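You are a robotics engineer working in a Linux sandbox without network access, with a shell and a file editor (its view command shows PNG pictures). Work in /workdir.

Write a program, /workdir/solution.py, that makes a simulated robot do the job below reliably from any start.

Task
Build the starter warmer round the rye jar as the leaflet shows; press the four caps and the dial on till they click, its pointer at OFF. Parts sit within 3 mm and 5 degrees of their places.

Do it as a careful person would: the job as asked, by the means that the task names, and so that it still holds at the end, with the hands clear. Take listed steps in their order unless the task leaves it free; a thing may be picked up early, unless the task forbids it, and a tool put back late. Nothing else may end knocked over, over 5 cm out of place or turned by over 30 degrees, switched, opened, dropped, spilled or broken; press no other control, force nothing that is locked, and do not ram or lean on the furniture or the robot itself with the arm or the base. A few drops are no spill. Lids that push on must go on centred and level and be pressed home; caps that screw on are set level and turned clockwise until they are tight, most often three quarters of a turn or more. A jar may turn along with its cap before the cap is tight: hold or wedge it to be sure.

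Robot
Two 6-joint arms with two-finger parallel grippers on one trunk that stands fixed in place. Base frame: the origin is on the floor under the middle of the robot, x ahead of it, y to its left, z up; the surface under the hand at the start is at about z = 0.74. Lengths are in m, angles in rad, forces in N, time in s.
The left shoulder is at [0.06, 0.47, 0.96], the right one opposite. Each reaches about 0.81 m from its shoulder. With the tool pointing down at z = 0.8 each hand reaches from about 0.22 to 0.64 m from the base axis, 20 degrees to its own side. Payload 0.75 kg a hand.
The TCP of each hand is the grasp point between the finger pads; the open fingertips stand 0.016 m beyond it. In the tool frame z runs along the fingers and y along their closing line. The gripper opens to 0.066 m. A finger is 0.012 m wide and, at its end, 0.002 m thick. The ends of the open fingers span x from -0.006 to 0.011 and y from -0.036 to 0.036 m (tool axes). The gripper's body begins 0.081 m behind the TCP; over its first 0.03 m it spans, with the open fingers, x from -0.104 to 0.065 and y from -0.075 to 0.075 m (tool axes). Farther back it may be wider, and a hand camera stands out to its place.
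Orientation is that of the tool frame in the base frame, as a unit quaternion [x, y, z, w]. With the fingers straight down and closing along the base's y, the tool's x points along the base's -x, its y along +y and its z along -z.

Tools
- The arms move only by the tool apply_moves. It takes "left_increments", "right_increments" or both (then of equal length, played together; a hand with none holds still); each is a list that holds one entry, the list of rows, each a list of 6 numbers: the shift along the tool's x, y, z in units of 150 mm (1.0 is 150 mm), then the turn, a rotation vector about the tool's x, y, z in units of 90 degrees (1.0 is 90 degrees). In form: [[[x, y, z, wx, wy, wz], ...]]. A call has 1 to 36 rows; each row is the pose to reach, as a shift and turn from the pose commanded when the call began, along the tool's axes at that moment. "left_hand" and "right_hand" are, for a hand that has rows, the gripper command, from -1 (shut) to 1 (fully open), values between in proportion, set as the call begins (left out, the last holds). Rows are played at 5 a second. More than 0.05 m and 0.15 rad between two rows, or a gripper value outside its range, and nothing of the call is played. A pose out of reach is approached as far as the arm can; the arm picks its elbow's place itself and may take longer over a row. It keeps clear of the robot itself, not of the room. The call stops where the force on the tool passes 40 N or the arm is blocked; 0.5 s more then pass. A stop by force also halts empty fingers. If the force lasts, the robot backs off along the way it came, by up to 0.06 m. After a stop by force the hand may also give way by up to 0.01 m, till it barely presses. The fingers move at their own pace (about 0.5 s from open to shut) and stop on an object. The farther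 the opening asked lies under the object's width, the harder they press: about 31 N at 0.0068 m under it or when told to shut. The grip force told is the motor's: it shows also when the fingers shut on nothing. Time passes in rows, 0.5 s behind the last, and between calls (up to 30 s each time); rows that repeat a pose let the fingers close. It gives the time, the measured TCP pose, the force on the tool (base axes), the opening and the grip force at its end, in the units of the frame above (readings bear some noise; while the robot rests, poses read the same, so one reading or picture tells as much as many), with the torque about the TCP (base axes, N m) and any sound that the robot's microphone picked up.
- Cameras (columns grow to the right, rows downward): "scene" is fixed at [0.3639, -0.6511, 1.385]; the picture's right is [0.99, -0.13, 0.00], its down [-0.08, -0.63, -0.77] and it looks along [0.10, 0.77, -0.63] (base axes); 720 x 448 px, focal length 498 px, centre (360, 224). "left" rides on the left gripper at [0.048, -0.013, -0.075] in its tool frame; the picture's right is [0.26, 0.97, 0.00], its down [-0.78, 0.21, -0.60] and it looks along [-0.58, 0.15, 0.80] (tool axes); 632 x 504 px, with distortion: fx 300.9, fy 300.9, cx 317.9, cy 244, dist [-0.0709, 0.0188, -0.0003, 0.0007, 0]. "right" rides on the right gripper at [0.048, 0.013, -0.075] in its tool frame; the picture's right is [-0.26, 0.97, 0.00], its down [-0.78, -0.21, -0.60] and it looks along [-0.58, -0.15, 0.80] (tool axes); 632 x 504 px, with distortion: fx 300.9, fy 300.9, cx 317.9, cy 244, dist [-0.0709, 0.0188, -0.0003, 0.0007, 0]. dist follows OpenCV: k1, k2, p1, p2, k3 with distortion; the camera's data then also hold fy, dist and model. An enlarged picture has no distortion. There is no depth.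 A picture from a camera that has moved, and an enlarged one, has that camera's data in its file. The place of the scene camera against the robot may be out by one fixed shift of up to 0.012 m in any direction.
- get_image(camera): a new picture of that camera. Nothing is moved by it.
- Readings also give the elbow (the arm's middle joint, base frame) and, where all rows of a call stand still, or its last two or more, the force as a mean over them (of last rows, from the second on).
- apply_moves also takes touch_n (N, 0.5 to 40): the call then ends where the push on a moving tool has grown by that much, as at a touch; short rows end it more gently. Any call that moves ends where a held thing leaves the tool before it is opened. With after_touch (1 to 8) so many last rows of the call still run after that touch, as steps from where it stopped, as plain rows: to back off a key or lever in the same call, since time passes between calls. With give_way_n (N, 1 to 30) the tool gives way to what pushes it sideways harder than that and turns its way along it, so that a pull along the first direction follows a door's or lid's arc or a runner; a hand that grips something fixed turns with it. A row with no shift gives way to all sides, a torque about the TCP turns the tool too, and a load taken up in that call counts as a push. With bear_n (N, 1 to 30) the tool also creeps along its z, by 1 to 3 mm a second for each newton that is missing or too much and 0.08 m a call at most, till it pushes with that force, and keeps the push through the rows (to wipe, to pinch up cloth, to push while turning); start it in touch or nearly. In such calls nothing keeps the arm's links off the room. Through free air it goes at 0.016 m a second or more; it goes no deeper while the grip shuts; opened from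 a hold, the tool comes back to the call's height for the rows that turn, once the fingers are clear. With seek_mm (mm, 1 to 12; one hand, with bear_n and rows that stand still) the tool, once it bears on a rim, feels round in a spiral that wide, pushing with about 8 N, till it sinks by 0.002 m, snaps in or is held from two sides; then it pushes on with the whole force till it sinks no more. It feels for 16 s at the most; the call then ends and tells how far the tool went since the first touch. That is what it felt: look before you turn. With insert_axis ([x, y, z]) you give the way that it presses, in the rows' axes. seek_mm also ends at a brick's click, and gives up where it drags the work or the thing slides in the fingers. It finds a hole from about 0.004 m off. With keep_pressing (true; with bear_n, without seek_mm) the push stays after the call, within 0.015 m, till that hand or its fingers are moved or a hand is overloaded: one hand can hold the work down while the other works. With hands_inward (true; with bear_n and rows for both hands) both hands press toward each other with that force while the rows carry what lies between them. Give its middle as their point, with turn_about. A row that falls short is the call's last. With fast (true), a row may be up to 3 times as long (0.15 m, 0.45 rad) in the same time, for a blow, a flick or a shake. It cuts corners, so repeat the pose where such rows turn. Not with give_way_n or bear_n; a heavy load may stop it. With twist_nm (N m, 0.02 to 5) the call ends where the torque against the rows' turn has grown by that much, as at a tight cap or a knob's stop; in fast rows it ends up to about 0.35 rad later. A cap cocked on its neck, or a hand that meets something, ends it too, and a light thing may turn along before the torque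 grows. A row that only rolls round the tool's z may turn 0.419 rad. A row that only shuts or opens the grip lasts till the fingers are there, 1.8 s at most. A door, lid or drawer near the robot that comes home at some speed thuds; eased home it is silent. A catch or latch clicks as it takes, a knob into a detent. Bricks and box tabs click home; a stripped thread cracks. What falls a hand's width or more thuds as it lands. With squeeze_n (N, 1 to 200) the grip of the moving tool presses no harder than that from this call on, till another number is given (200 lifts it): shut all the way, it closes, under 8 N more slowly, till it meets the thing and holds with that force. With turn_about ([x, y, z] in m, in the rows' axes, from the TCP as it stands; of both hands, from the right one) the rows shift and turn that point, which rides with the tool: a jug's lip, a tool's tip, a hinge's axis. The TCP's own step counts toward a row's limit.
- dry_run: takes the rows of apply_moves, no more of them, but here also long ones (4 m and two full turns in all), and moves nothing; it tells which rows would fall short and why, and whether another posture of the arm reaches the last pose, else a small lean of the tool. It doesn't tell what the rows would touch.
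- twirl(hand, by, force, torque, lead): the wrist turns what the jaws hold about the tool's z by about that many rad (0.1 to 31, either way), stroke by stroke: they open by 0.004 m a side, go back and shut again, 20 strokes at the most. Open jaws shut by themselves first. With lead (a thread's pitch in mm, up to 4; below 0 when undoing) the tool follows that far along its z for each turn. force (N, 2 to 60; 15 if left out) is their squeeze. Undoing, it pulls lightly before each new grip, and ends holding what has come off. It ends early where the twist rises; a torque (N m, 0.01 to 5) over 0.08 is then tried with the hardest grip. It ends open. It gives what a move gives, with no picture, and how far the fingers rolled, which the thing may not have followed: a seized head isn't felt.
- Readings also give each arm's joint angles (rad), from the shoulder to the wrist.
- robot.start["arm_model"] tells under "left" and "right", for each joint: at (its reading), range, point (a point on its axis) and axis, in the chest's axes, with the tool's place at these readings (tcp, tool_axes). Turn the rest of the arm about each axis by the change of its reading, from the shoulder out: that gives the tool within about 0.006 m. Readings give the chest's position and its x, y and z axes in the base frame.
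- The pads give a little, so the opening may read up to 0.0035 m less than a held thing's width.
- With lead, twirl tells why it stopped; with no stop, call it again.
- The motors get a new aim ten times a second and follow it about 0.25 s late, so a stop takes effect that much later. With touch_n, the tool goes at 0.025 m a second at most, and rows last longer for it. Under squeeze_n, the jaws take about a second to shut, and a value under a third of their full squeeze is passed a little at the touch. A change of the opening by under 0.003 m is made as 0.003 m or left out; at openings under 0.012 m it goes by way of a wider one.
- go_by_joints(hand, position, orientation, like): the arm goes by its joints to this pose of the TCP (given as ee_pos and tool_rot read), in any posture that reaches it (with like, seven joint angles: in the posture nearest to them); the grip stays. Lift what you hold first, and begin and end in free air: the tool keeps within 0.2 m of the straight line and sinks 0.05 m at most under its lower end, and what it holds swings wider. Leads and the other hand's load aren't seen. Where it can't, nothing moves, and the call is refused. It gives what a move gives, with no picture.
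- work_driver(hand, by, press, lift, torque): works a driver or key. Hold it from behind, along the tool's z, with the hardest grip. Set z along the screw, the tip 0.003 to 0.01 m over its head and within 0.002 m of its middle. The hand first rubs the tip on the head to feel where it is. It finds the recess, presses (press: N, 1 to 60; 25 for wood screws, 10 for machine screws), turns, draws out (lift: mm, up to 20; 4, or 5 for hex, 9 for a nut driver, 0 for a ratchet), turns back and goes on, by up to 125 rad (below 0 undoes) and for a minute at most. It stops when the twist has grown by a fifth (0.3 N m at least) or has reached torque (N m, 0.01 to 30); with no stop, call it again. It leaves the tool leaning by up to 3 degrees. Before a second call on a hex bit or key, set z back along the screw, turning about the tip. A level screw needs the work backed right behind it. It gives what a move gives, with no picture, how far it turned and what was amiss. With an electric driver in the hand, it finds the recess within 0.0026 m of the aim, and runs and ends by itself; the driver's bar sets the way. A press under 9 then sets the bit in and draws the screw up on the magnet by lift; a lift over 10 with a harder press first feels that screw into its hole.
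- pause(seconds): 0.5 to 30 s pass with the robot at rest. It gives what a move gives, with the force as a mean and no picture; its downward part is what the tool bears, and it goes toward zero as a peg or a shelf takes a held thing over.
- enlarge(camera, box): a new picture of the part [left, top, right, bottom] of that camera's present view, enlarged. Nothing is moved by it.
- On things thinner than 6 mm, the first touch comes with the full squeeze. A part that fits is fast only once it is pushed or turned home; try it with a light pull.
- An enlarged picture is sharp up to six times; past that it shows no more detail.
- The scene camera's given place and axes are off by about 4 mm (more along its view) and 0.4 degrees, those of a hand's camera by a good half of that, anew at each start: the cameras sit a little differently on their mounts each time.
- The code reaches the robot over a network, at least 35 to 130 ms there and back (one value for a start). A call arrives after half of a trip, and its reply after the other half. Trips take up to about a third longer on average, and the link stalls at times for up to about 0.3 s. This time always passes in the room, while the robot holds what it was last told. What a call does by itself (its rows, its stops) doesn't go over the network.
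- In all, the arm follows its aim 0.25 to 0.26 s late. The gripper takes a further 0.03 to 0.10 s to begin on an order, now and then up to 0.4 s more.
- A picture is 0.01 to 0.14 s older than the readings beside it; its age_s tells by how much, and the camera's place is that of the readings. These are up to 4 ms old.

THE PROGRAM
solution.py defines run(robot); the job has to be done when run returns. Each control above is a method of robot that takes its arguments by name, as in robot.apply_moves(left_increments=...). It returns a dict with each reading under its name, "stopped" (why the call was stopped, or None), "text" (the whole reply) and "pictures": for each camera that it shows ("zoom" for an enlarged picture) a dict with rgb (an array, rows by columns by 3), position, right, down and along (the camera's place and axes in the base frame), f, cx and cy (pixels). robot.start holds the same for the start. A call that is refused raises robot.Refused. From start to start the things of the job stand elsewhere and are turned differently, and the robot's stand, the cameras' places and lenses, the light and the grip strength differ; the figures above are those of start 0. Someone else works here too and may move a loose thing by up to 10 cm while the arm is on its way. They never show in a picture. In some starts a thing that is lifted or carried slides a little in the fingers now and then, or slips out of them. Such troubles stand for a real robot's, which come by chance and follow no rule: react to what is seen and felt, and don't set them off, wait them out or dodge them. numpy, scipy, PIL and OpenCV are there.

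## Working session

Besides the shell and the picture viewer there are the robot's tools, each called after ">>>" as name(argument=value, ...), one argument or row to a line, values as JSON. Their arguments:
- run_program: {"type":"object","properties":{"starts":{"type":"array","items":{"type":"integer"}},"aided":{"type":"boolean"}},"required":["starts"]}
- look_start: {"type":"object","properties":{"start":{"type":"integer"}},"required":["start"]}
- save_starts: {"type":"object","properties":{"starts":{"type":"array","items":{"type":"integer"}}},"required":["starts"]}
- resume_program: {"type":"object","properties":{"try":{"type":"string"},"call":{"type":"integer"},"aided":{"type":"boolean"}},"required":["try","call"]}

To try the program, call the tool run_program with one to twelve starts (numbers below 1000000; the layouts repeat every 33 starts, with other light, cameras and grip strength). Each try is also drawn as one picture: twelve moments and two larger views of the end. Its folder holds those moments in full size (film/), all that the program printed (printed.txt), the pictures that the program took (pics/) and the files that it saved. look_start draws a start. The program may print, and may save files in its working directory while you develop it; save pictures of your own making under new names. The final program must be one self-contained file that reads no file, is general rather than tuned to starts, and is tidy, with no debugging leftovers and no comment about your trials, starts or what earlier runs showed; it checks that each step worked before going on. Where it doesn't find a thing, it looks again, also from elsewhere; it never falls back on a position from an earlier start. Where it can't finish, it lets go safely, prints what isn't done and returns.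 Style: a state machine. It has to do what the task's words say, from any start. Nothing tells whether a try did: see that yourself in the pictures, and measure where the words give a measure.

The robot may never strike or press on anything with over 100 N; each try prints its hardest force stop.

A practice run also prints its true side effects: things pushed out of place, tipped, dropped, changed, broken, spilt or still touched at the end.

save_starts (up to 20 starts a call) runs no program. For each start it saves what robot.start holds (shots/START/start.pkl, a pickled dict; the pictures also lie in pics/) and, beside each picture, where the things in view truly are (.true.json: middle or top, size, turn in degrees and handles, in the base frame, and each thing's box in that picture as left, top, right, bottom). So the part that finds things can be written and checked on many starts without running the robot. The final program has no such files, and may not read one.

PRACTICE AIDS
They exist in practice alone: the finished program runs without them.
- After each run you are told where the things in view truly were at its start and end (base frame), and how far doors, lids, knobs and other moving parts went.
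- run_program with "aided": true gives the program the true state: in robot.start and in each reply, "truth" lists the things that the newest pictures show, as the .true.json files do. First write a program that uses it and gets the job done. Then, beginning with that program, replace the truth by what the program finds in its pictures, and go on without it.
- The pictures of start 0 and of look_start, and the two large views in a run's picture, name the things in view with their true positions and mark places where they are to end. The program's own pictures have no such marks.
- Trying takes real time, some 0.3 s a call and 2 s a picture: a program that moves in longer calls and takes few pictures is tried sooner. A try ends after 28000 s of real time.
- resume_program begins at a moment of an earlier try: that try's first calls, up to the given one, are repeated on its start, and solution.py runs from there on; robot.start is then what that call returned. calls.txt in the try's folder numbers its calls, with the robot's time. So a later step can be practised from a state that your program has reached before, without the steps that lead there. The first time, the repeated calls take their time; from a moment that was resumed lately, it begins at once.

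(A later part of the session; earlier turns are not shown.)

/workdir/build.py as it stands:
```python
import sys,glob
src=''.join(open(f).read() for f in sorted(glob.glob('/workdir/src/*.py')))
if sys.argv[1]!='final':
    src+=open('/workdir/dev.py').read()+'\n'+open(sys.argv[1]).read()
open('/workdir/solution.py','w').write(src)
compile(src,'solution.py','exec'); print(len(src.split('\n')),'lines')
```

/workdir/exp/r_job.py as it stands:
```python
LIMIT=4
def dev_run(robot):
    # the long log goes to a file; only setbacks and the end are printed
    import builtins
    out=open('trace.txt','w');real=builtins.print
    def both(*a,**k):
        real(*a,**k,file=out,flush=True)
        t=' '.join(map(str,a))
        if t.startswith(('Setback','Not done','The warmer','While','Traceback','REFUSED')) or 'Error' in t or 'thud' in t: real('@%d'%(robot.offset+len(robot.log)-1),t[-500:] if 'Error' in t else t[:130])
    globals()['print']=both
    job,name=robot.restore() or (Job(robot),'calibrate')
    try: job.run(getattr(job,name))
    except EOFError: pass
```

```bash
cd /workdir && cat src/g_hands.py src/h_job.py; cat lab.py exp/t_arr.py exp/t_lay.py
```

```text
# ---------------------------------------------------------------- handling

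# Where a part is aimed, in millimetres off its seat, at each try to get it in.
TRIES = ((0, 0), (0, 0), (1.5, 0), (-0.8, 1.3), (-0.8, -1.3), (1.3, 2.2), (1.3, -2.2), (-2.5, 0))


class Hands:
    """Picks parts up and puts them down, each time guided by the hand's own camera."""

    def __init__(self, bench):
        self.bench, self.robot = bench, bench.robot

    # ---- looking from close by

    def sight(self, arm, thing, reaches=COARSE):
        """Measures a thing that stands free; returns its pose as this posture of the arm shows it."""
        bench = self.bench
        view = bench.picture(arm, np.vstack([solid.corners for solid in thing.bodies()]), 0.015)
        found = fit([view], thing.outline, thing.frame, [0.005, 0.005, 0.0015, 0.004, 0.004, 0.05], reaches, bench.screens(thing))
        self.robot.note("sight", thing.name, untwist(inverse(thing.frame) @ found.frame) * 1e3, round(found.support, 2), found.count)
        if found.support < 0.45 or found.count < 12:
            raise Lost(thing, "is not where it was")
        thing.move(level(found.frame, thing.frame[2, 3]))
        return level(found.frame, found.frame[2, 3])

    def sight_load(self, arm, view):
        """Measures how the part lies in the fingers, in which it may have slid down."""
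        part, fingers = arm.load, view.fingers
        if not arm.has_hold():
            raise Setback(f"the {part.name} is no longer between the fingers")
        view.fingers = [] if part.racked else fingers
        outline, fits = joined((part.outline, inverse(arm.hold), ())), []
        for slide in (0, 0.004, 0.008, 0.013):
            fits.append(fit([view], outline, raised(view.tool, -slide), [0.003, 0.0015, 0.003, part.swing / 2, part.swing, 0.03], FINE))
            if fits[0].support > 0.8:
                break
        view.fingers = fingers
        found = max(fits, key=lambda found: found.support + 0.1 * (found is fits[0]))
        self.robot.note("hold", untwist(inverse(view.tool) @ found.frame) * 1e3, round(found.support, 2), found.count)
        if found.support > 0.35:
            arm.hold = arm.hold @ inverse(found.frame) @ view.tool
        part.frame = view.tool @ inverse(arm.hold)

    def sight_assembly(self, view, without):
        """Measures the base by itself and its posts, or by the top frame; returns its pose as this picture shows it."""
        bench, base = self.bench, self.bench.base
        riders = [part for part in base.riders if part is not without]
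        marks = [part for part in riders if isinstance(part, Frame)] or [base] + [part for part in riders if isinstance(part, Post)]
        inward = inverse(base.frame)
        outline = joined(*[(mark.outline, inward @ mark.frame, [solid.at(inward) for solid in bench.screens(mark)]) for mark in marks])
        found = fit([view], outline, base.frame, [0.002, 0.002, 0.0015, 0.003, 0.003, 0.008], COARSE[1:])
        self.robot.note("base", untwist(inverse(base.frame) @ found.frame) * 1e3, round(found.support, 2), found.count)
        if found.support < 0.35 and found.sought > 50:
            raise Lost(base, "is not where it was")
        if found.count < 25:
            return base.frame
        base.move(level(found.frame, BASE_TOP))
        return found.frame

    # ---- taking

    def grasp(self, arm, part, hold):
        """Shuts the fingers on a part, looking at it on the way down and once more before they close."""
        self.bench.travel(arm, arm.solve(part.frame @ standing_off(type(part), hold)), part.opening())
        seen = self.sight(arm, part)
        arm.shift(seen @ standing_off(type(part), hold) @ flat(z=0.008))
        arm.shift(seen @ hold @ flat(z=-0.01), stride=0.01)
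        if arm.glide(seen @ hold, np.zeros(3), gate=0.002) > 0.003:
            raise Lost(part, "is in the way of the fingers")
        astray = untwist(inverse(self.sight(arm, part, FINE) @ hold) @ arm.tool)
        if np.hypot(*astray[:2]) > 0.004:
            raise Setback(f"the fingers are not round the middle of the {part.name}")
        arm.grip(0)
        self.robot.note("grip", astray * 1e3, arm.opening * 1e3)
        if abs(arm.opening - part.width + 0.001) > 0.004 or arm.opening < 0.0007:
            raise Lost(part, "is not between the fingers")
        arm.load, arm.hold = part, hold @ twist(astray * [1, 0, 1, 0, 1, 0])

    def lift(self, arm, height):
        """Takes the held part straight up, and out of what it stood in."""
        arm.shift(raised(arm.tool, height), stride=0.008)
        self.bench.lifted(arm.load)

    def let_go(self, arm):
        part = arm.load
        arm.grip(part.opening())
        arm.load = None
        arm.shift(arm.tool @ inverse(arm.hold) @ standing_off(type(part), arm.hold), stride=0.01)

    def withdraw(self, arm):
        """Draws an empty hand back from among the things."""
        if clearance(arm.bulk(arm.joints, hand_balls(WIDEST)), self.bench.obstacles()) < 0.015:
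            arm.grip(min(arm.opening + 0.008, WIDEST))
            path = [arm.drawn_in(arm.tool @ flat(z=-back)) for back in np.arange(1, 7) * 0.01]
            arm.pursue([joints for joints in path if joints is not None] or [arm.joints])

    # ---- putting

    def lower(self, arm, target, rise, past=0.002):
        """Eases the held part down to a pose, the last of the way inside something; returns how far it falls short."""
        return arm.glide(raised(target, -past) @ arm.hold, inverse(arm.hold)[:3, 3], gate=rise + past + 0.001) - past

    def set_down(self, arm, target):
        """Stands the held part on the table or in its rack, and lets go."""
        part, rise = arm.load, (RACK_TOP - RACK_FLOOR) * arm.load.racked
        self.bench.travel(arm, arm.solve(raised(target, rise + HOVER) @ arm.hold))
        self.sight_load(arm, self.bench.picture(arm))
        for offset in TRIES:
            arm.shift(raised(target, rise + 0.009) @ arm.hold, stride=0.006)
            if self.lower(arm, target @ flat(*np.multiply(offset, MM)), rise) < 0.005:
                part.frame = level(arm.tool @ inverse(arm.hold), part.floor)
                return self.let_go(arm)
        raise Setback(f"the {part.name} does not go down")

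    def insert(self, arm, seat, place):
        """Carries the held part over its seat and lowers it in; place is its pose on the base."""
        part, bench = arm.load, self.bench
        bench.travel(arm, arm.solve(raised(bench.base.frame @ place, seat.rise + HOVER) @ arm.hold))
        for offset in (None,) + TRIES:
            view = bench.picture(arm)
            self.sight_load(arm, view)
            target = self.sight_assembly(view, part) @ place
            if offset:
                short = self.lower(arm, target @ flat(*np.multiply(offset, MM)), seat.rise)
                if 0.002 < short < seat.rise - 0.006 and not part.clicks:
                    arm.bear(9)
                    arm.grip(None)
                    short = self.lower(arm, target, seat.rise)
                self.robot.note("down", short * 1e3, arm.force)
                if short < (seat.rise - 0.004 if part.clicks else 0.003):
                    part.frame = bench.base.frame @ place
                    return
                arm.shift(raised(arm.tool, seat.rise + 0.004 - min(short, seat.rise)), stride=0.008)
            arm.shift(raised(target, seat.rise + 0.009) @ arm.hold, stride=0.005)
        raise Setback(f"the {part.name} does not go into its place")

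    def press(self, arm):
        """Presses the held part home; tells whether it clicked."""
        if not arm.clicked:
            arm.bear(10, 16, 22, 28)
        arm.grip(None)
        return arm.clicked

    def misfit(self, arm, seat):
        """Measures a part that has been let go; returns its shift and turn from its seat."""
        part, bench = seat.part, self.bench
        place = inverse(bench.base.frame) @ part.frame
        base = self.sight_assembly(bench.picture(arm), part)
        view = bench.picture(arm, np.vstack([solid.corners for solid in part.bodies()]), 0.015)
        spread = [0.004, 0.004, 0.003, part.swing, part.swing, 0.1]
        found = fit([view], part.outline, part.turned(base @ place, [view]), spread, COARSE[1:], bench.screens(part))
        error = untwist(level(inverse(base @ seat.place) @ found.frame, (inverse(base @ seat.place) @ found.frame)[2, 3]))
        error[3], error[5] = lean_of(found.frame), wrap(error[5], seat.period) if seat.period else 0
        self.robot.note("check", error * 1e3, round(found.support, 2), found.count)
        if found.support < 0.35:
            raise Lost(part, "is not in its place")
        part.frame = bench.base.frame @ level(inverse(base) @ found.frame, (inverse(base) @ found.frame)[2, 3])
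        return error

    # ---- dragging

    def drag(self, plan, thing):
        """Slides the base, or a rack, over the table by a handle, leg by leg, making up for its lag."""
        arm, handle, bench = plan.arm, plan.part, self.bench
        self.grasp(arm, handle, plan.hold)
        start, hold = handle.frame, plan.hold
        place = inverse(thing.frame) @ start
        legs = int(max(apart(start, plan.target) / 0.025, abs(wrap(yaw_of(plan.target) - yaw_of(start))) / 0.15)) + 1
        lag = 0.0
        for leg in range(1, legs + 2):
            goal = between(start, plan.target, min(leg / legs, 1))
            arm.shift(goal @ hold @ flat(yaw=-np.clip(lag, -0.1, 0.1) * hold[2, 2] ** 2), stride=0.006)
            guess = level(arm.tool @ inverse(hold), start[2, 3])
            if thing is bench.base:
                found = fit([bench.picture(arm)], Base.outline, guess, [0.005, 0.005, 0.002, 0.01, 0.01, 0.2], np.r_[0.014, COARSE])
                if found.support < 0.4:
                    raise Lost(thing, "does not follow the hand")
                guess = level(found.frame, BASE_TOP)
                lag += 0.7 * wrap(yaw_of(goal) - yaw_of(guess))
            self.robot.note("drag", untwist(inverse(goal) @ guess) * 1e3, arm.force, arm.opening * 1e3)
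            thing.move(guess @ inverse(place))
        self.let_go(arm)


# ---------------------------------------------------------------- the job

MOST_SETBACKS = 14
MOST_DRAGS = 6
EASY = 4.0  # the cost up to which a direct way is taken without a thought of handing the part on


class Job:
    """The state machine. Each state does one thing and returns the next state."""

    def __init__(self, robot):
        self.robot, self.bench = robot, Bench(robot)
        self.hands, self.steps = Hands(self.bench), leaflet_steps()
        self.seat = self.plan = None  # the seat being filled, and the way being taken
        self.origin = None  # where the part in the hand came from: its pose and what it stood in
        self.dragged, self.drags = None, 0
        self.trouble, self.setbacks = None, 0

    def run(self, state):
        while state:
            self.robot.state(self, state)
            try:
                state = state()
            except (Setback, self.robot.Refused) as trouble:
                print(f"Setback: {trouble}.")
                self.trouble, self.setbacks = trouble, self.setbacks + 1
                state = self.recover if self.setbacks <= MOST_SETBACKS else self.finish

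    def seats(self):
        return [seat for step in self.steps for seat in step]

    # ---- getting ready

    def calibrate(self):
        self.bench.search_base()
        self.bench.calibrate(len(BASE_POSTURES))
        return self.survey

    def survey(self):
        """Finds all things; while some are missing, it looks from further places."""
        bench, views = self.bench, []
        for shift in ((0, 0), (0.06, 0.07), (-0.05, -0.08)):
            for arm in bench.arms:
                new = bench.overview(arm, np.add(SURVEY_SPOTS[arm.name], shift))
                bench.learn_wood(arm, new)
                views += new
            missing = bench.take_stock(views)
            if not missing:
                return self.arrange
        raise Setback("not found: " + ", ".join(missing))

    def arrange(self):
        """Step 1: stands the racks and the base where the hands can work, with what is in the way put aside."""
        bench, self.seat = self.bench, None
        for thing in bench.all(PostRack) + bench.all(PaneRack) + [bench.base]:
            if self.drags >= MOST_DRAGS or bool(thing.riders) == (thing is bench.base):
                continue
            self.plan, in_the_way = plan_drag(bench, thing)
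            if in_the_way:
                self.plan = plan_aside(bench, in_the_way[0], self.plan, thing)
            if self.plan:
                self.dragged = thing
                return self.pick if in_the_way else self.drag
        if apart(bench.base.frame, bench.stands[-1]) > 0.01:
            bench.calibrate(4)
        return self.choose

    def drag(self):
        self.drags += 1
        self.hands.drag(self.plan, self.dragged)
        return self.arrange

    # ---- one part after the other

    def choose(self):
        """Takes up the leaflet's next step: its farthest seat first, with the part that is easiest to bring."""
        bench = self.bench
        step = next((step for step in self.steps if not all(seat.done for seat in step)), None)
        if step is None:
            return self.finish
        seats = sorted((seat for seat in step if not seat.done),
                       key=lambda seat: (not seat.part, -reaches(bench, (bench.base.frame @ seat.place)[:, 3])[0]))
        for seat in seats:
            parts = [seat.part] if seat.part else [part for part in bench.all(seat.kind) if part not in bench.base.riders]
            self.seat, self.plan = seat, best_plan(bench, parts, seat.targets(bench.base.frame), seat.rise)
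            if not (seat.kind.racked or seat.part or self.plan and self.plan.cost < EASY):
                relay = plan_relay(bench, parts, seat, self.plan.cost - 2 if self.plan else np.inf)
                if relay:
                    self.seat, self.plan = None, relay
            if self.plan:
                return self.reseat if seat.part else self.pick
        raise Setback(f"no {step[0].kind.name} can be brought to its place")

    def pick(self):
        arm, part = self.plan.arm, self.plan.part
        self.hands.grasp(arm, part, self.plan.hold)
        self.origin = part.frame, self.bench.carrier(part)
        self.hands.lift(arm, part.lift)
        return self.insert if self.seat else self.put_aside

    def put_aside(self):
        self.hands.set_down(self.plan.arm, self.plan.target)
        return self.choose if self.bench.base.riders else self.arrange

    def insert(self):
        arm, seat, base = self.plan.arm, self.seat, self.bench.base
        turn = yaw_of(inverse(base.frame @ seat.place) @ self.plan.target)
        arm.clicked = False
        self.hands.insert(arm, seat, seat.place @ flat(yaw=turn - (wrap(turn, seat.period) if seat.period else 0)))
        seat.part = arm.load
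        base.riders.append(seat.part)
        return self.press if seat.kind.clicks else self.release

    def press(self):
        self.hands.press(self.plan.arm)
        return self.release

    def release(self):
        self.hands.let_go(self.plan.arm)
        return self.check

    def check(self):
        arm, seat = self.plan.arm, self.seat
        x, y, z, lean, _, turn = self.hands.misfit(arm, seat)
        if seat.kind.clicks and not arm.clicked:
            raise Setback(f"the {seat.kind.name} has not clicked")
        if np.hypot(x, y) > 0.0025 or z > 0.003 or lean > 3.5 * DEG or abs(turn) > 3 * DEG:
            raise Setback(f"the {seat.kind.name} does not sit right")
        seat.done = True
        seat.part.frame = self.bench.base.frame @ seat.place @ flat(yaw=yaw_of(inverse(self.bench.base.frame @ seat.place) @ seat.part.frame))
        return self.choose

    def reseat(self):
        """Takes hold of a part that does not sit right: to turn and press it, or to lift it and put it in anew."""
        arm, seat, part = self.plan.arm, self.seat, self.seat.part
        self.hands.grasp(arm, part, self.plan.hold)
        if not part.clicks:
            seat.part = None
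            self.hands.lift(arm, seat.rise + 0.008)
            return self.insert
        if seat.period:
            turn = yaw_of(inverse(part.frame) @ self.bench.base.frame @ seat.place)
            arm.shift(arm.tool @ inverse(arm.hold) @ flat(yaw=turn) @ arm.hold)
        arm.clicked = False
        return self.press

    # ---- when something has gone wrong, and at the end

    def free_hands(self):
        """Puts back what a hand holds and draws both hands clear; returns a part that has slipped out, if any."""
        bench, fallen = self.bench, None
        for arm in bench.arms:
            part = arm.load
            if part and not arm.has_hold():
                fallen, arm.load = part, None
                part.frame = level(arm.tool @ inverse(arm.hold), part.floor)
                bench.lifted(part)
            elif part and (part is bench.base or bench.carrier(part)):
                self.hands.let_go(arm)
            elif part:
                self.hands.set_down(arm, self.origin[0])
                if self.origin[1]:
                    self.origin[1].riders.append(part)
            self.hands.withdraw(arm)
        return fallen

    def recover(self):
        bench = self.bench
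        lost = self.free_hands() or getattr(self.trouble, "thing", None)
        if not bench.clutter:
            return self.calibrate
        if lost:
            for seat in self.seats():
                if seat.part is lost:
                    seat.part, seat.done = None, False
                    bench.lifted(lost)
            bench.relocate(bench.carrier(lost) or lost)
        return self.choose if bench.base.riders else self.arrange

    def finish(self):
        """Leaves the hands empty and clear, and tells what is not done."""
        for action in [self.free_hands] + [lambda arm=arm: self.bench.park(arm) for arm in self.bench.arms]:
            try:
                action()
            except (Setback, self.robot.Refused) as trouble:
                print(f"While clearing the hands: {trouble}.")
        left = [seat.kind.name for seat in self.seats() if not seat.done]
        print("Not done: " + ", ".join(left) + "." if left else "The warmer is built.")


def run(robot):
    job = Job(robot)
    job.run(job.calibrate)
"""offline helpers: exec(open('/workdir/lab.py').read())"""
import glob as _g, pickle, sys, json, time
for _f in sorted(_g.glob('/workdir/src/*.py')): exec(compile(open(_f).read(),_f,'exec'))
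from PIL import Image, ImageDraw
np.set_printoptions(precision=3,suppress=True,linewidth=200)
def overlay(view,items,k=1,im=None):
    im=cv2.resize(view.rgb,None,fx=k,fy=k,interpolation=cv2.INTER_CUBIC) if im is None else im
    for pts,col in items:
        for u in view.pixels(np.asarray(pts).reshape(-1,3)):
            if np.all(abs(u)<5e3): cv2.circle(im,tuple(int(a) for a in np.round(((u+.5)*k-.5)*16)),16,col,-1,cv2.LINE_AA,4)
    return im
def wire(solid,n=12):
    h=ConvexHull(solid.corners);P=[]
    for i,s in enumerate(h.simplices):
        for j,nb in enumerate(h.neighbors[i]):
            if nb>i and abs(h.equations[i,:3]@h.equations[nb,:3])<.9999:
                a,b=solid.corners[np.delete(s,j)];P.append(a+np.linspace(0,1,n)[:,None]*(b-a))
    return np.vstack(P)
def tile(ims,out='/workdir/tmp/a.png',cols=3,labels=None):
    h=max(i.shape[0] for i in ims);w=max(i.shape[1] for i in ims);M=np.zeros((h*((len(ims)+cols-1)//cols),w*cols,3),'u1')
    for k,i in enumerate(ims):
        i=np.ascontiguousarray(i if i.ndim==3 else np.dstack([i]*3)).clip(0,255).astype('u1')
        if labels: cv2.putText(i,str(labels[k]),(3,14),0,.45,(255,255,0),1,cv2.LINE_AA)
        M[k//cols*h:k//cols*h+i.shape[0],k%cols*w:k%cols*w+i.shape[1]]=i
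    Image.fromarray(M).save(out)
class Replay:
    """plays back a logged run"""
    class Refused(Exception): pass
    def __init__(s,run):
        s.dir=f'/workdir/runs/{run}';s.log=pickle.load(open(s.dir+'/log.pkl','rb'));s.i=0
        files=sorted((f for f in _g.glob(s.dir+'/pics/*.png') if '/000_' not in f),key=lambda f:int(f.split('/')[-1].split('_')[0]))
        s.files={}
        idx=[i for i,l in enumerate(s.log) if i and l[2].get('pictures')]
        for i,f in zip(idx[::-1],files[::-1]): s.files[i]=f
        s.start=s.reply(0);s.truth=s.start.get('truth')
    def reply(s,i):
        r=dict(s.log[i][2])
        if 'refused' in r: raise s.Refused(r['refused'])
        r['pictures']={c:dict(p,rgb=np.array(Image.open(s.files[i] if i else f'{s.dir}/pics/000_{c}.png').convert('RGB'))) for c,p in r['pictures'].items() if i or _g.glob(f'{s.dir}/pics/000_{c}.png')}
        return r
    def __getattr__(s,name):
        if name.startswith('_'): raise AttributeError(name)
        def call(**k):
            s.i+=1
            if s.i>=len(s.log) or s.log[s.i][0]!=name: raise EOFError(f'replay ends at {s.i}: {name}')
            return s.reply(s.i)
        return call
def truth(start):
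    seen={}
    for c in('scene','left','right'):
        for t in json.load(open(f'/workdir/shots/{start}/pics/000_{c}.true.json'))['things']: seen[(t['name'],tuple(t['centre']))]=t
    return list(seen.values())
class Shot:
    def __init__(s,n): s.start=pickle.load(open(f'/workdir/shots/{n}/start.pkl','rb'))
def load_cal(run):
    r=Replay(run);c=pickle.load(open(r.dir+'/cal.pkl','rb'));b=Bench(r);b.base=Base(c['base'])
    if 'errors' not in c:
        b.sightings=[(b.left if s[0]=='left' else b.right,)+s[1:] for s in c['sight']];b.base[2,3]=BASE_TOP
        for a in b.arms:a.correct(np.r_[c['cal'][a.name][0],np.zeros(11)])
        b.calibrate();m=b.calibrate();print(run,np.sqrt((m**2).mean(1)).round(1),carry(b.base,[0,-.0285,0])-[t for t in c['truth'] if t['name']=='warmer base'][0]['centre'])
        c['errors']=[a.errors for a in b.arms];c['base']=b.base;pickle.dump(c,open(r.dir+'/cal.pkl','wb'))
    for a,e in zip(b.arms,c['errors']):a.correct(e)
    return r,b,c
def views_of(r,b):
    """all hand views of a replay with their log index"""
    out=[]
    for i,l in enumerate(r.log):
        if 'left_ee_pos' in l[2]:
            for a in b.arms:a.read(l[2])
        elif l[0] in('get_image','enlarge') and l[1]['camera']!='scene':
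            a=b.left if l[1]['camera']=='left' else b.right
            v=View(list(r.reply(i)['pictures'].values())[0],a);v.index=i;v.zoom=l[0]=='enlarge';out.append(v)
    return out
STARTS=(0,1,2,4,5,7,9,13,15,16,18,19)
def rectify(v,F,half,size=440,step=5,gamma=1,label=''):
    res=2*half/size;s=(np.arange(size)-size/2+.5)*res;X,Y=np.meshgrid(s,-s)
    im=sample(v.rgb,v.pixels(carry(F,np.stack([X,Y,0*X],-1))));im=(255*(im/255)**gamma).astype('u1');o=im.copy()
    for m in range(-int(half*1e3/step)*step,int(half*1e3)+1,step):
        u=int(round(size/2+m*1e-3/res-.5));cv2.line(o,(u,0),(u,size),(255,0,0));cv2.line(o,(0,size-1-u),(size,size-1-u),(255,0,0))
        cv2.putText(im,str(m),(u-6,size-3),0,.35,(0,0,255));cv2.putText(im,str(m),(0,size-u+3),0,.35,(0,0,255))
    im=cv2.addWeighted(im,.7,o,.3,0);cv2.putText(im,label,(30,14),0,.45,(255,255,0),1,cv2.LINE_AA);return im
def upright(v,c):
    d=unit((np.array(c)-v.eye)*[1,1,0]);return pose(np.stack([np.cross(d,UP),UP,-d],1),c)

class Quiet:
    def note(s,*a): print('  ',*[np.round(x,1) if isinstance(x,(np.ndarray,np.floating)) else x for x in a])
def load_ck(path,robot=None):
    class U(pickle.Unpickler):
        def persistent_load(_,p): return (robot or Quiet()) if p[0]=='robot' else globals()[p[1]]
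    return U(open('/workdir/runs/'+path+'.pkl','rb')).load()[0]
exec(open('/workdir/exp/t_lay.py').read().split("if __name__")[0])
items=list(BS.items()) if isinstance(BS,dict) else list(zip(STARTS,BS))
ims=[]
for n,b in items:
    if len(sys.argv)>1 and str(n) not in sys.argv[1:]:continue
    for t in b.things: t.riders=[];t.home=t.frame
    b.all(PostRack)[0].riders=b.all(Post);b.all(PaneRack)[0].riders=b.all(Pane)
    t0=time.time();out=[];old=b.base.bodies()
    for it in range(12):
        for thing in b.all(PostRack)+b.all(PaneRack)+[b.base]:
            p,way=plan_drag(b,thing)
            if way:
                p=plan_aside(b,way[0],p,thing)
                if p: way[0].frame=p.target;out.append('aside %s %.1f'%(way[0].name,p.cost));break
                out.append('CANNOT ASIDE')
            elif p:
                out.append('%s %s %.0fmm %.0fdeg'%(thing.name,p.arm.name[0],apart(p.target,p.part.frame)*1e3,wrap(yaw_of(p.target)-yaw_of(p.part.frame))/DEG));thing.move(p.target@inverse(p.part.frame)@thing.frame);break
        else:break
    print(n,'; '.join(out),np.round(reaches(b,b.base.frame[:,3]),3),'%.0fs'%(time.time()-t0));ims.append(plan_view(b,old));t0=time.time();out=[]
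    for step in leaflet_steps():
        for seat in sorted(step,key=lambda s:-reaches(b,(b.base.frame@s.place)[:,3])[0]):
            parts=[p for p in b.all(seat.kind) if p not in b.base.riders]
            p=best_plan(b,parts,seat.targets(b.base.frame),seat.rise);tag=''
            if not(seat.kind.racked or p and p.cost<EASY):
                r=plan_relay(b,parts,seat,p.cost-2 if p else np.inf)
                if r: r.part.frame=r.target;tag='R%.0f+'%r.cost;p=best_plan(b,parts,seat.targets(b.base.frame),seat.rise)
            if not p: out.append(seat.kind.__name__+':NONE');p=Plan(0,0,parts[0],0,seat.targets(b.base.frame)[0][1])
            else: out.append('%s%s%.0f'%(seat.kind.__name__[:2]+':',tag+p.arm.name[0],p.cost))
            b.lifted(p.part);p.part.frame=p.target;b.base.riders.append(p.part)
    print('    ',' '.join(out),'%.0fs'%(time.time()-t0),flush=True)
tile(ims,cols=3,labels=[n for n,b in items])
exec(open('/workdir/lab.py').read())
class U(pickle.Unpickler):
    def find_class(s,m,n): return globals()[n] if m=='__main__' else super().find_class(m,n)
BS=U(open('/workdir/tmp/benches.pkl','rb')).load()
def plan_view(b,extra=(),k=420):
    im=np.full((int(.66*k),int(1.1*k),3),255,'u1')
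    px=lambda p:np.c_[(.56-np.atleast_2d(p)[:,1])*k,(.84-np.atleast_2d(p)[:,0])*k].astype('i4')
    yy,xx=np.mgrid[:im.shape[0],:im.shape[1]]
    P=np.c_[.84-yy.ravel()/k,.56-xx.ravel()/k,np.full(yy.size,TABLE)]
    im[(b.clutter.gap(P)<0).reshape(yy.shape)]=190
    col=dict(Base=(90,90,255),Leaflet=(220,220,150),PaneRack=(200,150,90),PostRack=(200,150,90),Dial=(255,120,0),Plate=(120,120,120),Jar=(220,180,0),Post=(0,120,120),Pane=(0,0,0),Frame=(255,0,255),Cap=(0,0,0),Lid=(0,170,170))
    for t in b.things:
        for s in t.bodies(): cv2.fillConvexPoly(im,cv2.convexHull(px(s.corners)),col[type(t).__name__])
    cv2.circle(im,tuple(px(b.base.frame[:3,3])[0]),4,(255,255,255),-1)
    for s in extra: cv2.polylines(im,[cv2.convexHull(px(s.corners))],True,(255,0,0))
    for a,r in((b.left,.53),(b.right,.6)): cv2.circle(im,tuple(px(a.shoulder)[0]),int(r*k),(255,0,0) if a is b.left else (0,160,0))
    return im
if __name__=='__main__' and sys.argv[0].endswith('t_lay.py'):
    items=list(BS.items()) if isinstance(BS,dict) else list(zip(STARTS,BS))
    tile([plan_view(b) for n,b in items],cols=3,labels=[n for n,b in items])
```

```bash
cd /workdir && python3 build.py exp/r_job.py
```

```text
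2008 lines
```

>>> run_program(
  starts=[0,2],
)

```text
start 0: the program ran to its end; ended at 728 s after 614 calls; force stops 0; side effects: none; picture: runs/022_start0/film.png
truly, at the start (base frame, m): warmer base middle [0.378, 0.064, 0.762], turned 93.0 degrees; heat plate middle [0.338, 0.223, 0.746], turned -98.0 degrees; rye starter jar middle [0.548, -0.014, 0.778], turned 30.0 degrees; corner post middle [0.446, 0.35, 0.813], turned -90.0 degrees; warmer pane middle [0.432, 0.239, 0.794], turned -94.0 degrees; corner post middle [0.496, 0.35, 0.813], turned -90.0 degrees; warmer pane middle [0.477, 0.236, 0.794], turned -94.0 degrees; corner post middle [0.546, 0.35, 0.813], turned -90.0 degrees; warmer pane middle [0.522, 0.233, 0.794], turned -94.0 degrees; corner post middle [0.596, 0.35, 0.813], turned -90.0 degrees; warmer pane middle [0.567, 0.23, 0.794], turned -94.0 degrees; top frame middle [0.449, -0.206, 0.744], turned 148.0 degrees; warmer lid middle [0.606, -0.122, 0.755], turned 71.0 degrees; post cap middle [0.293, -0.072, 0.746], turned -91.0 degrees; post cap middle [0.334, -0.049, 0.746], turned -169.0 degrees; post cap middle [0.333, -0.093, 0.746], turned -34.0 degrees
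truly, at the end (base frame, m): warmer base middle [0.342, 0.05, 0.762], turned 94.0 degrees; heat plate middle [0.314, 0.048, 0.779], turned -125.0 degrees; rye starter jar middle [0.316, 0.051, 0.823], turned 33.0 degrees; corner post middle [0.261, 0.094, 0.818], turned -176.0 degrees; warmer pane middle [0.318, -0.002, 0.821], turned -176.0 degrees; corner post middle [0.361, 0.101, 0.818], turned -176.0 degrees; warmer pane middle [0.477, 0.237, 0.794], turned -94.0 degrees; corner post middle [0.268, -0.006, 0.818], turned -176.0 degrees; warmer pane middle [0.522, 0.233, 0.794], turned -94.0 degrees; corner post middle [0.367, 0.001, 0.818], turned -176.0 degrees; warmer pane middle [0.566, 0.23, 0.794], turned -94.0 degrees; top frame middle [0.449, -0.206, 0.744], turned 148.0 degrees; warmer lid middle [0.606, -0.122, 0.755], turned 71.0 degrees; post cap middle [0.293, -0.072, 0.746], turned -91.0 degrees; post cap middle [0.334, -0.049, 0.746], turned -169.0 degrees; post cap middle [0.333, -0.093, 0.746], turned -34.0 degrees
@59 Setback: the base is not where it was.
@202 Setback: the dial does not go into its place.
@607 Setback: the pane is not in its place.
@614 y", line 1912, in recover
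    bench.relocate(bench.carrier(lost) or lost)
  File "solution.py", line 1337, in relocate
    found = views and self.find(type(thing), views, WORKSPACE, 1, self.bodies(thing, *thing.riders))
  File "solution.py", line 1302, in find
    for _, frame in candidates(kind, views, area, count, others):
  File "solution.py", line 1047, in candidates
    grid = Grid(*area, np.clip(kind.radius / 40, 0.0015, 0.004))
AttributeError: type object 'Pane' has no attribute 'radius'

start 2: the program ran to its end; ended at 444 s after 306 calls; force stops 0; side effects: none; picture: runs/022_start2/film.png
truly, at the start (base frame, m): warmer base middle [0.475, -0.015, 0.762], turned 175.0 degrees; heat plate middle [0.328, 0.247, 0.746], turned 86.0 degrees; rye starter jar middle [0.604, -0.098, 0.778], turned 1.0 degrees; corner post middle [0.438, 0.354, 0.813], turned -86.0 degrees; warmer pane middle [0.492, 0.173, 0.794], turned -64.0 degrees; corner post middle [0.488, 0.357, 0.813], turned -86.0 degrees; warmer pane middle [0.533, 0.193, 0.794], turned -64.0 degrees; corner post middle [0.538, 0.361, 0.813], turned -86.0 degrees; warmer pane middle [0.573, 0.212, 0.794], turned -64.0 degrees; corner post middle [0.588, 0.364, 0.813], turned -86.0 degrees; warmer pane middle [0.614, 0.232, 0.794], turned -64.0 degrees; top frame middle [0.455, -0.25, 0.744], turned -73.0 degrees; warmer lid middle [0.648, -0.249, 0.755], turned 11.0 degrees; post cap middle [0.347, -0.012, 0.746], turned -98.0 degrees; post cap middle [0.3, -0.116, 0.746], turned -23.0 degrees; post cap middle [0.369, -0.146, 0.746], turned -155.0 degrees
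truly, at the end (base frame, m): warmer base middle [0.353, 0.049, 0.762], turned 94.0 degrees; heat plate middle [0.328, 0.247, 0.746], turned 86.0 degrees; rye starter jar middle [0.604, -0.098, 0.778], turned 1.0 degrees; corner post middle [0.438, 0.354, 0.813], turned -86.0 degrees; warmer pane middle [0.479, 0.175, 0.794], turned -65.0 degrees; corner post middle [0.488, 0.357, 0.813], turned -86.0 degrees; warmer pane middle [0.52, 0.193, 0.794], turned -65.0 degrees; corner post middle [0.538, 0.361, 0.813], turned -86.0 degrees; warmer pane middle [0.561, 0.212, 0.794], turned -65.0 degrees; corner post middle [0.588, 0.364, 0.813], turned -86.0 degrees; warmer pane middle [0.602, 0.231, 0.794], turned -65.0 degrees; top frame middle [0.455, -0.25, 0.744], turned -73.0 degrees; warmer lid middle [0.648, -0.249, 0.755], turned 11.0 degrees; post cap middle [0.307, 0.154, 0.746], turned -98.0 degrees; post cap middle [0.369, -0.146, 0.746], turned -155.0 degrees; post cap middle [0.302, -0.161, 0.746], turned -70.0 degrees
@102 Setback: the base is in the way of the fingers.
@125 Setback: the base does not follow the hand.
@259 Setback: the dial does not sit right.
@281 Setback: the dial has not clicked.
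@306 Setback: the dial has not clicked.
```

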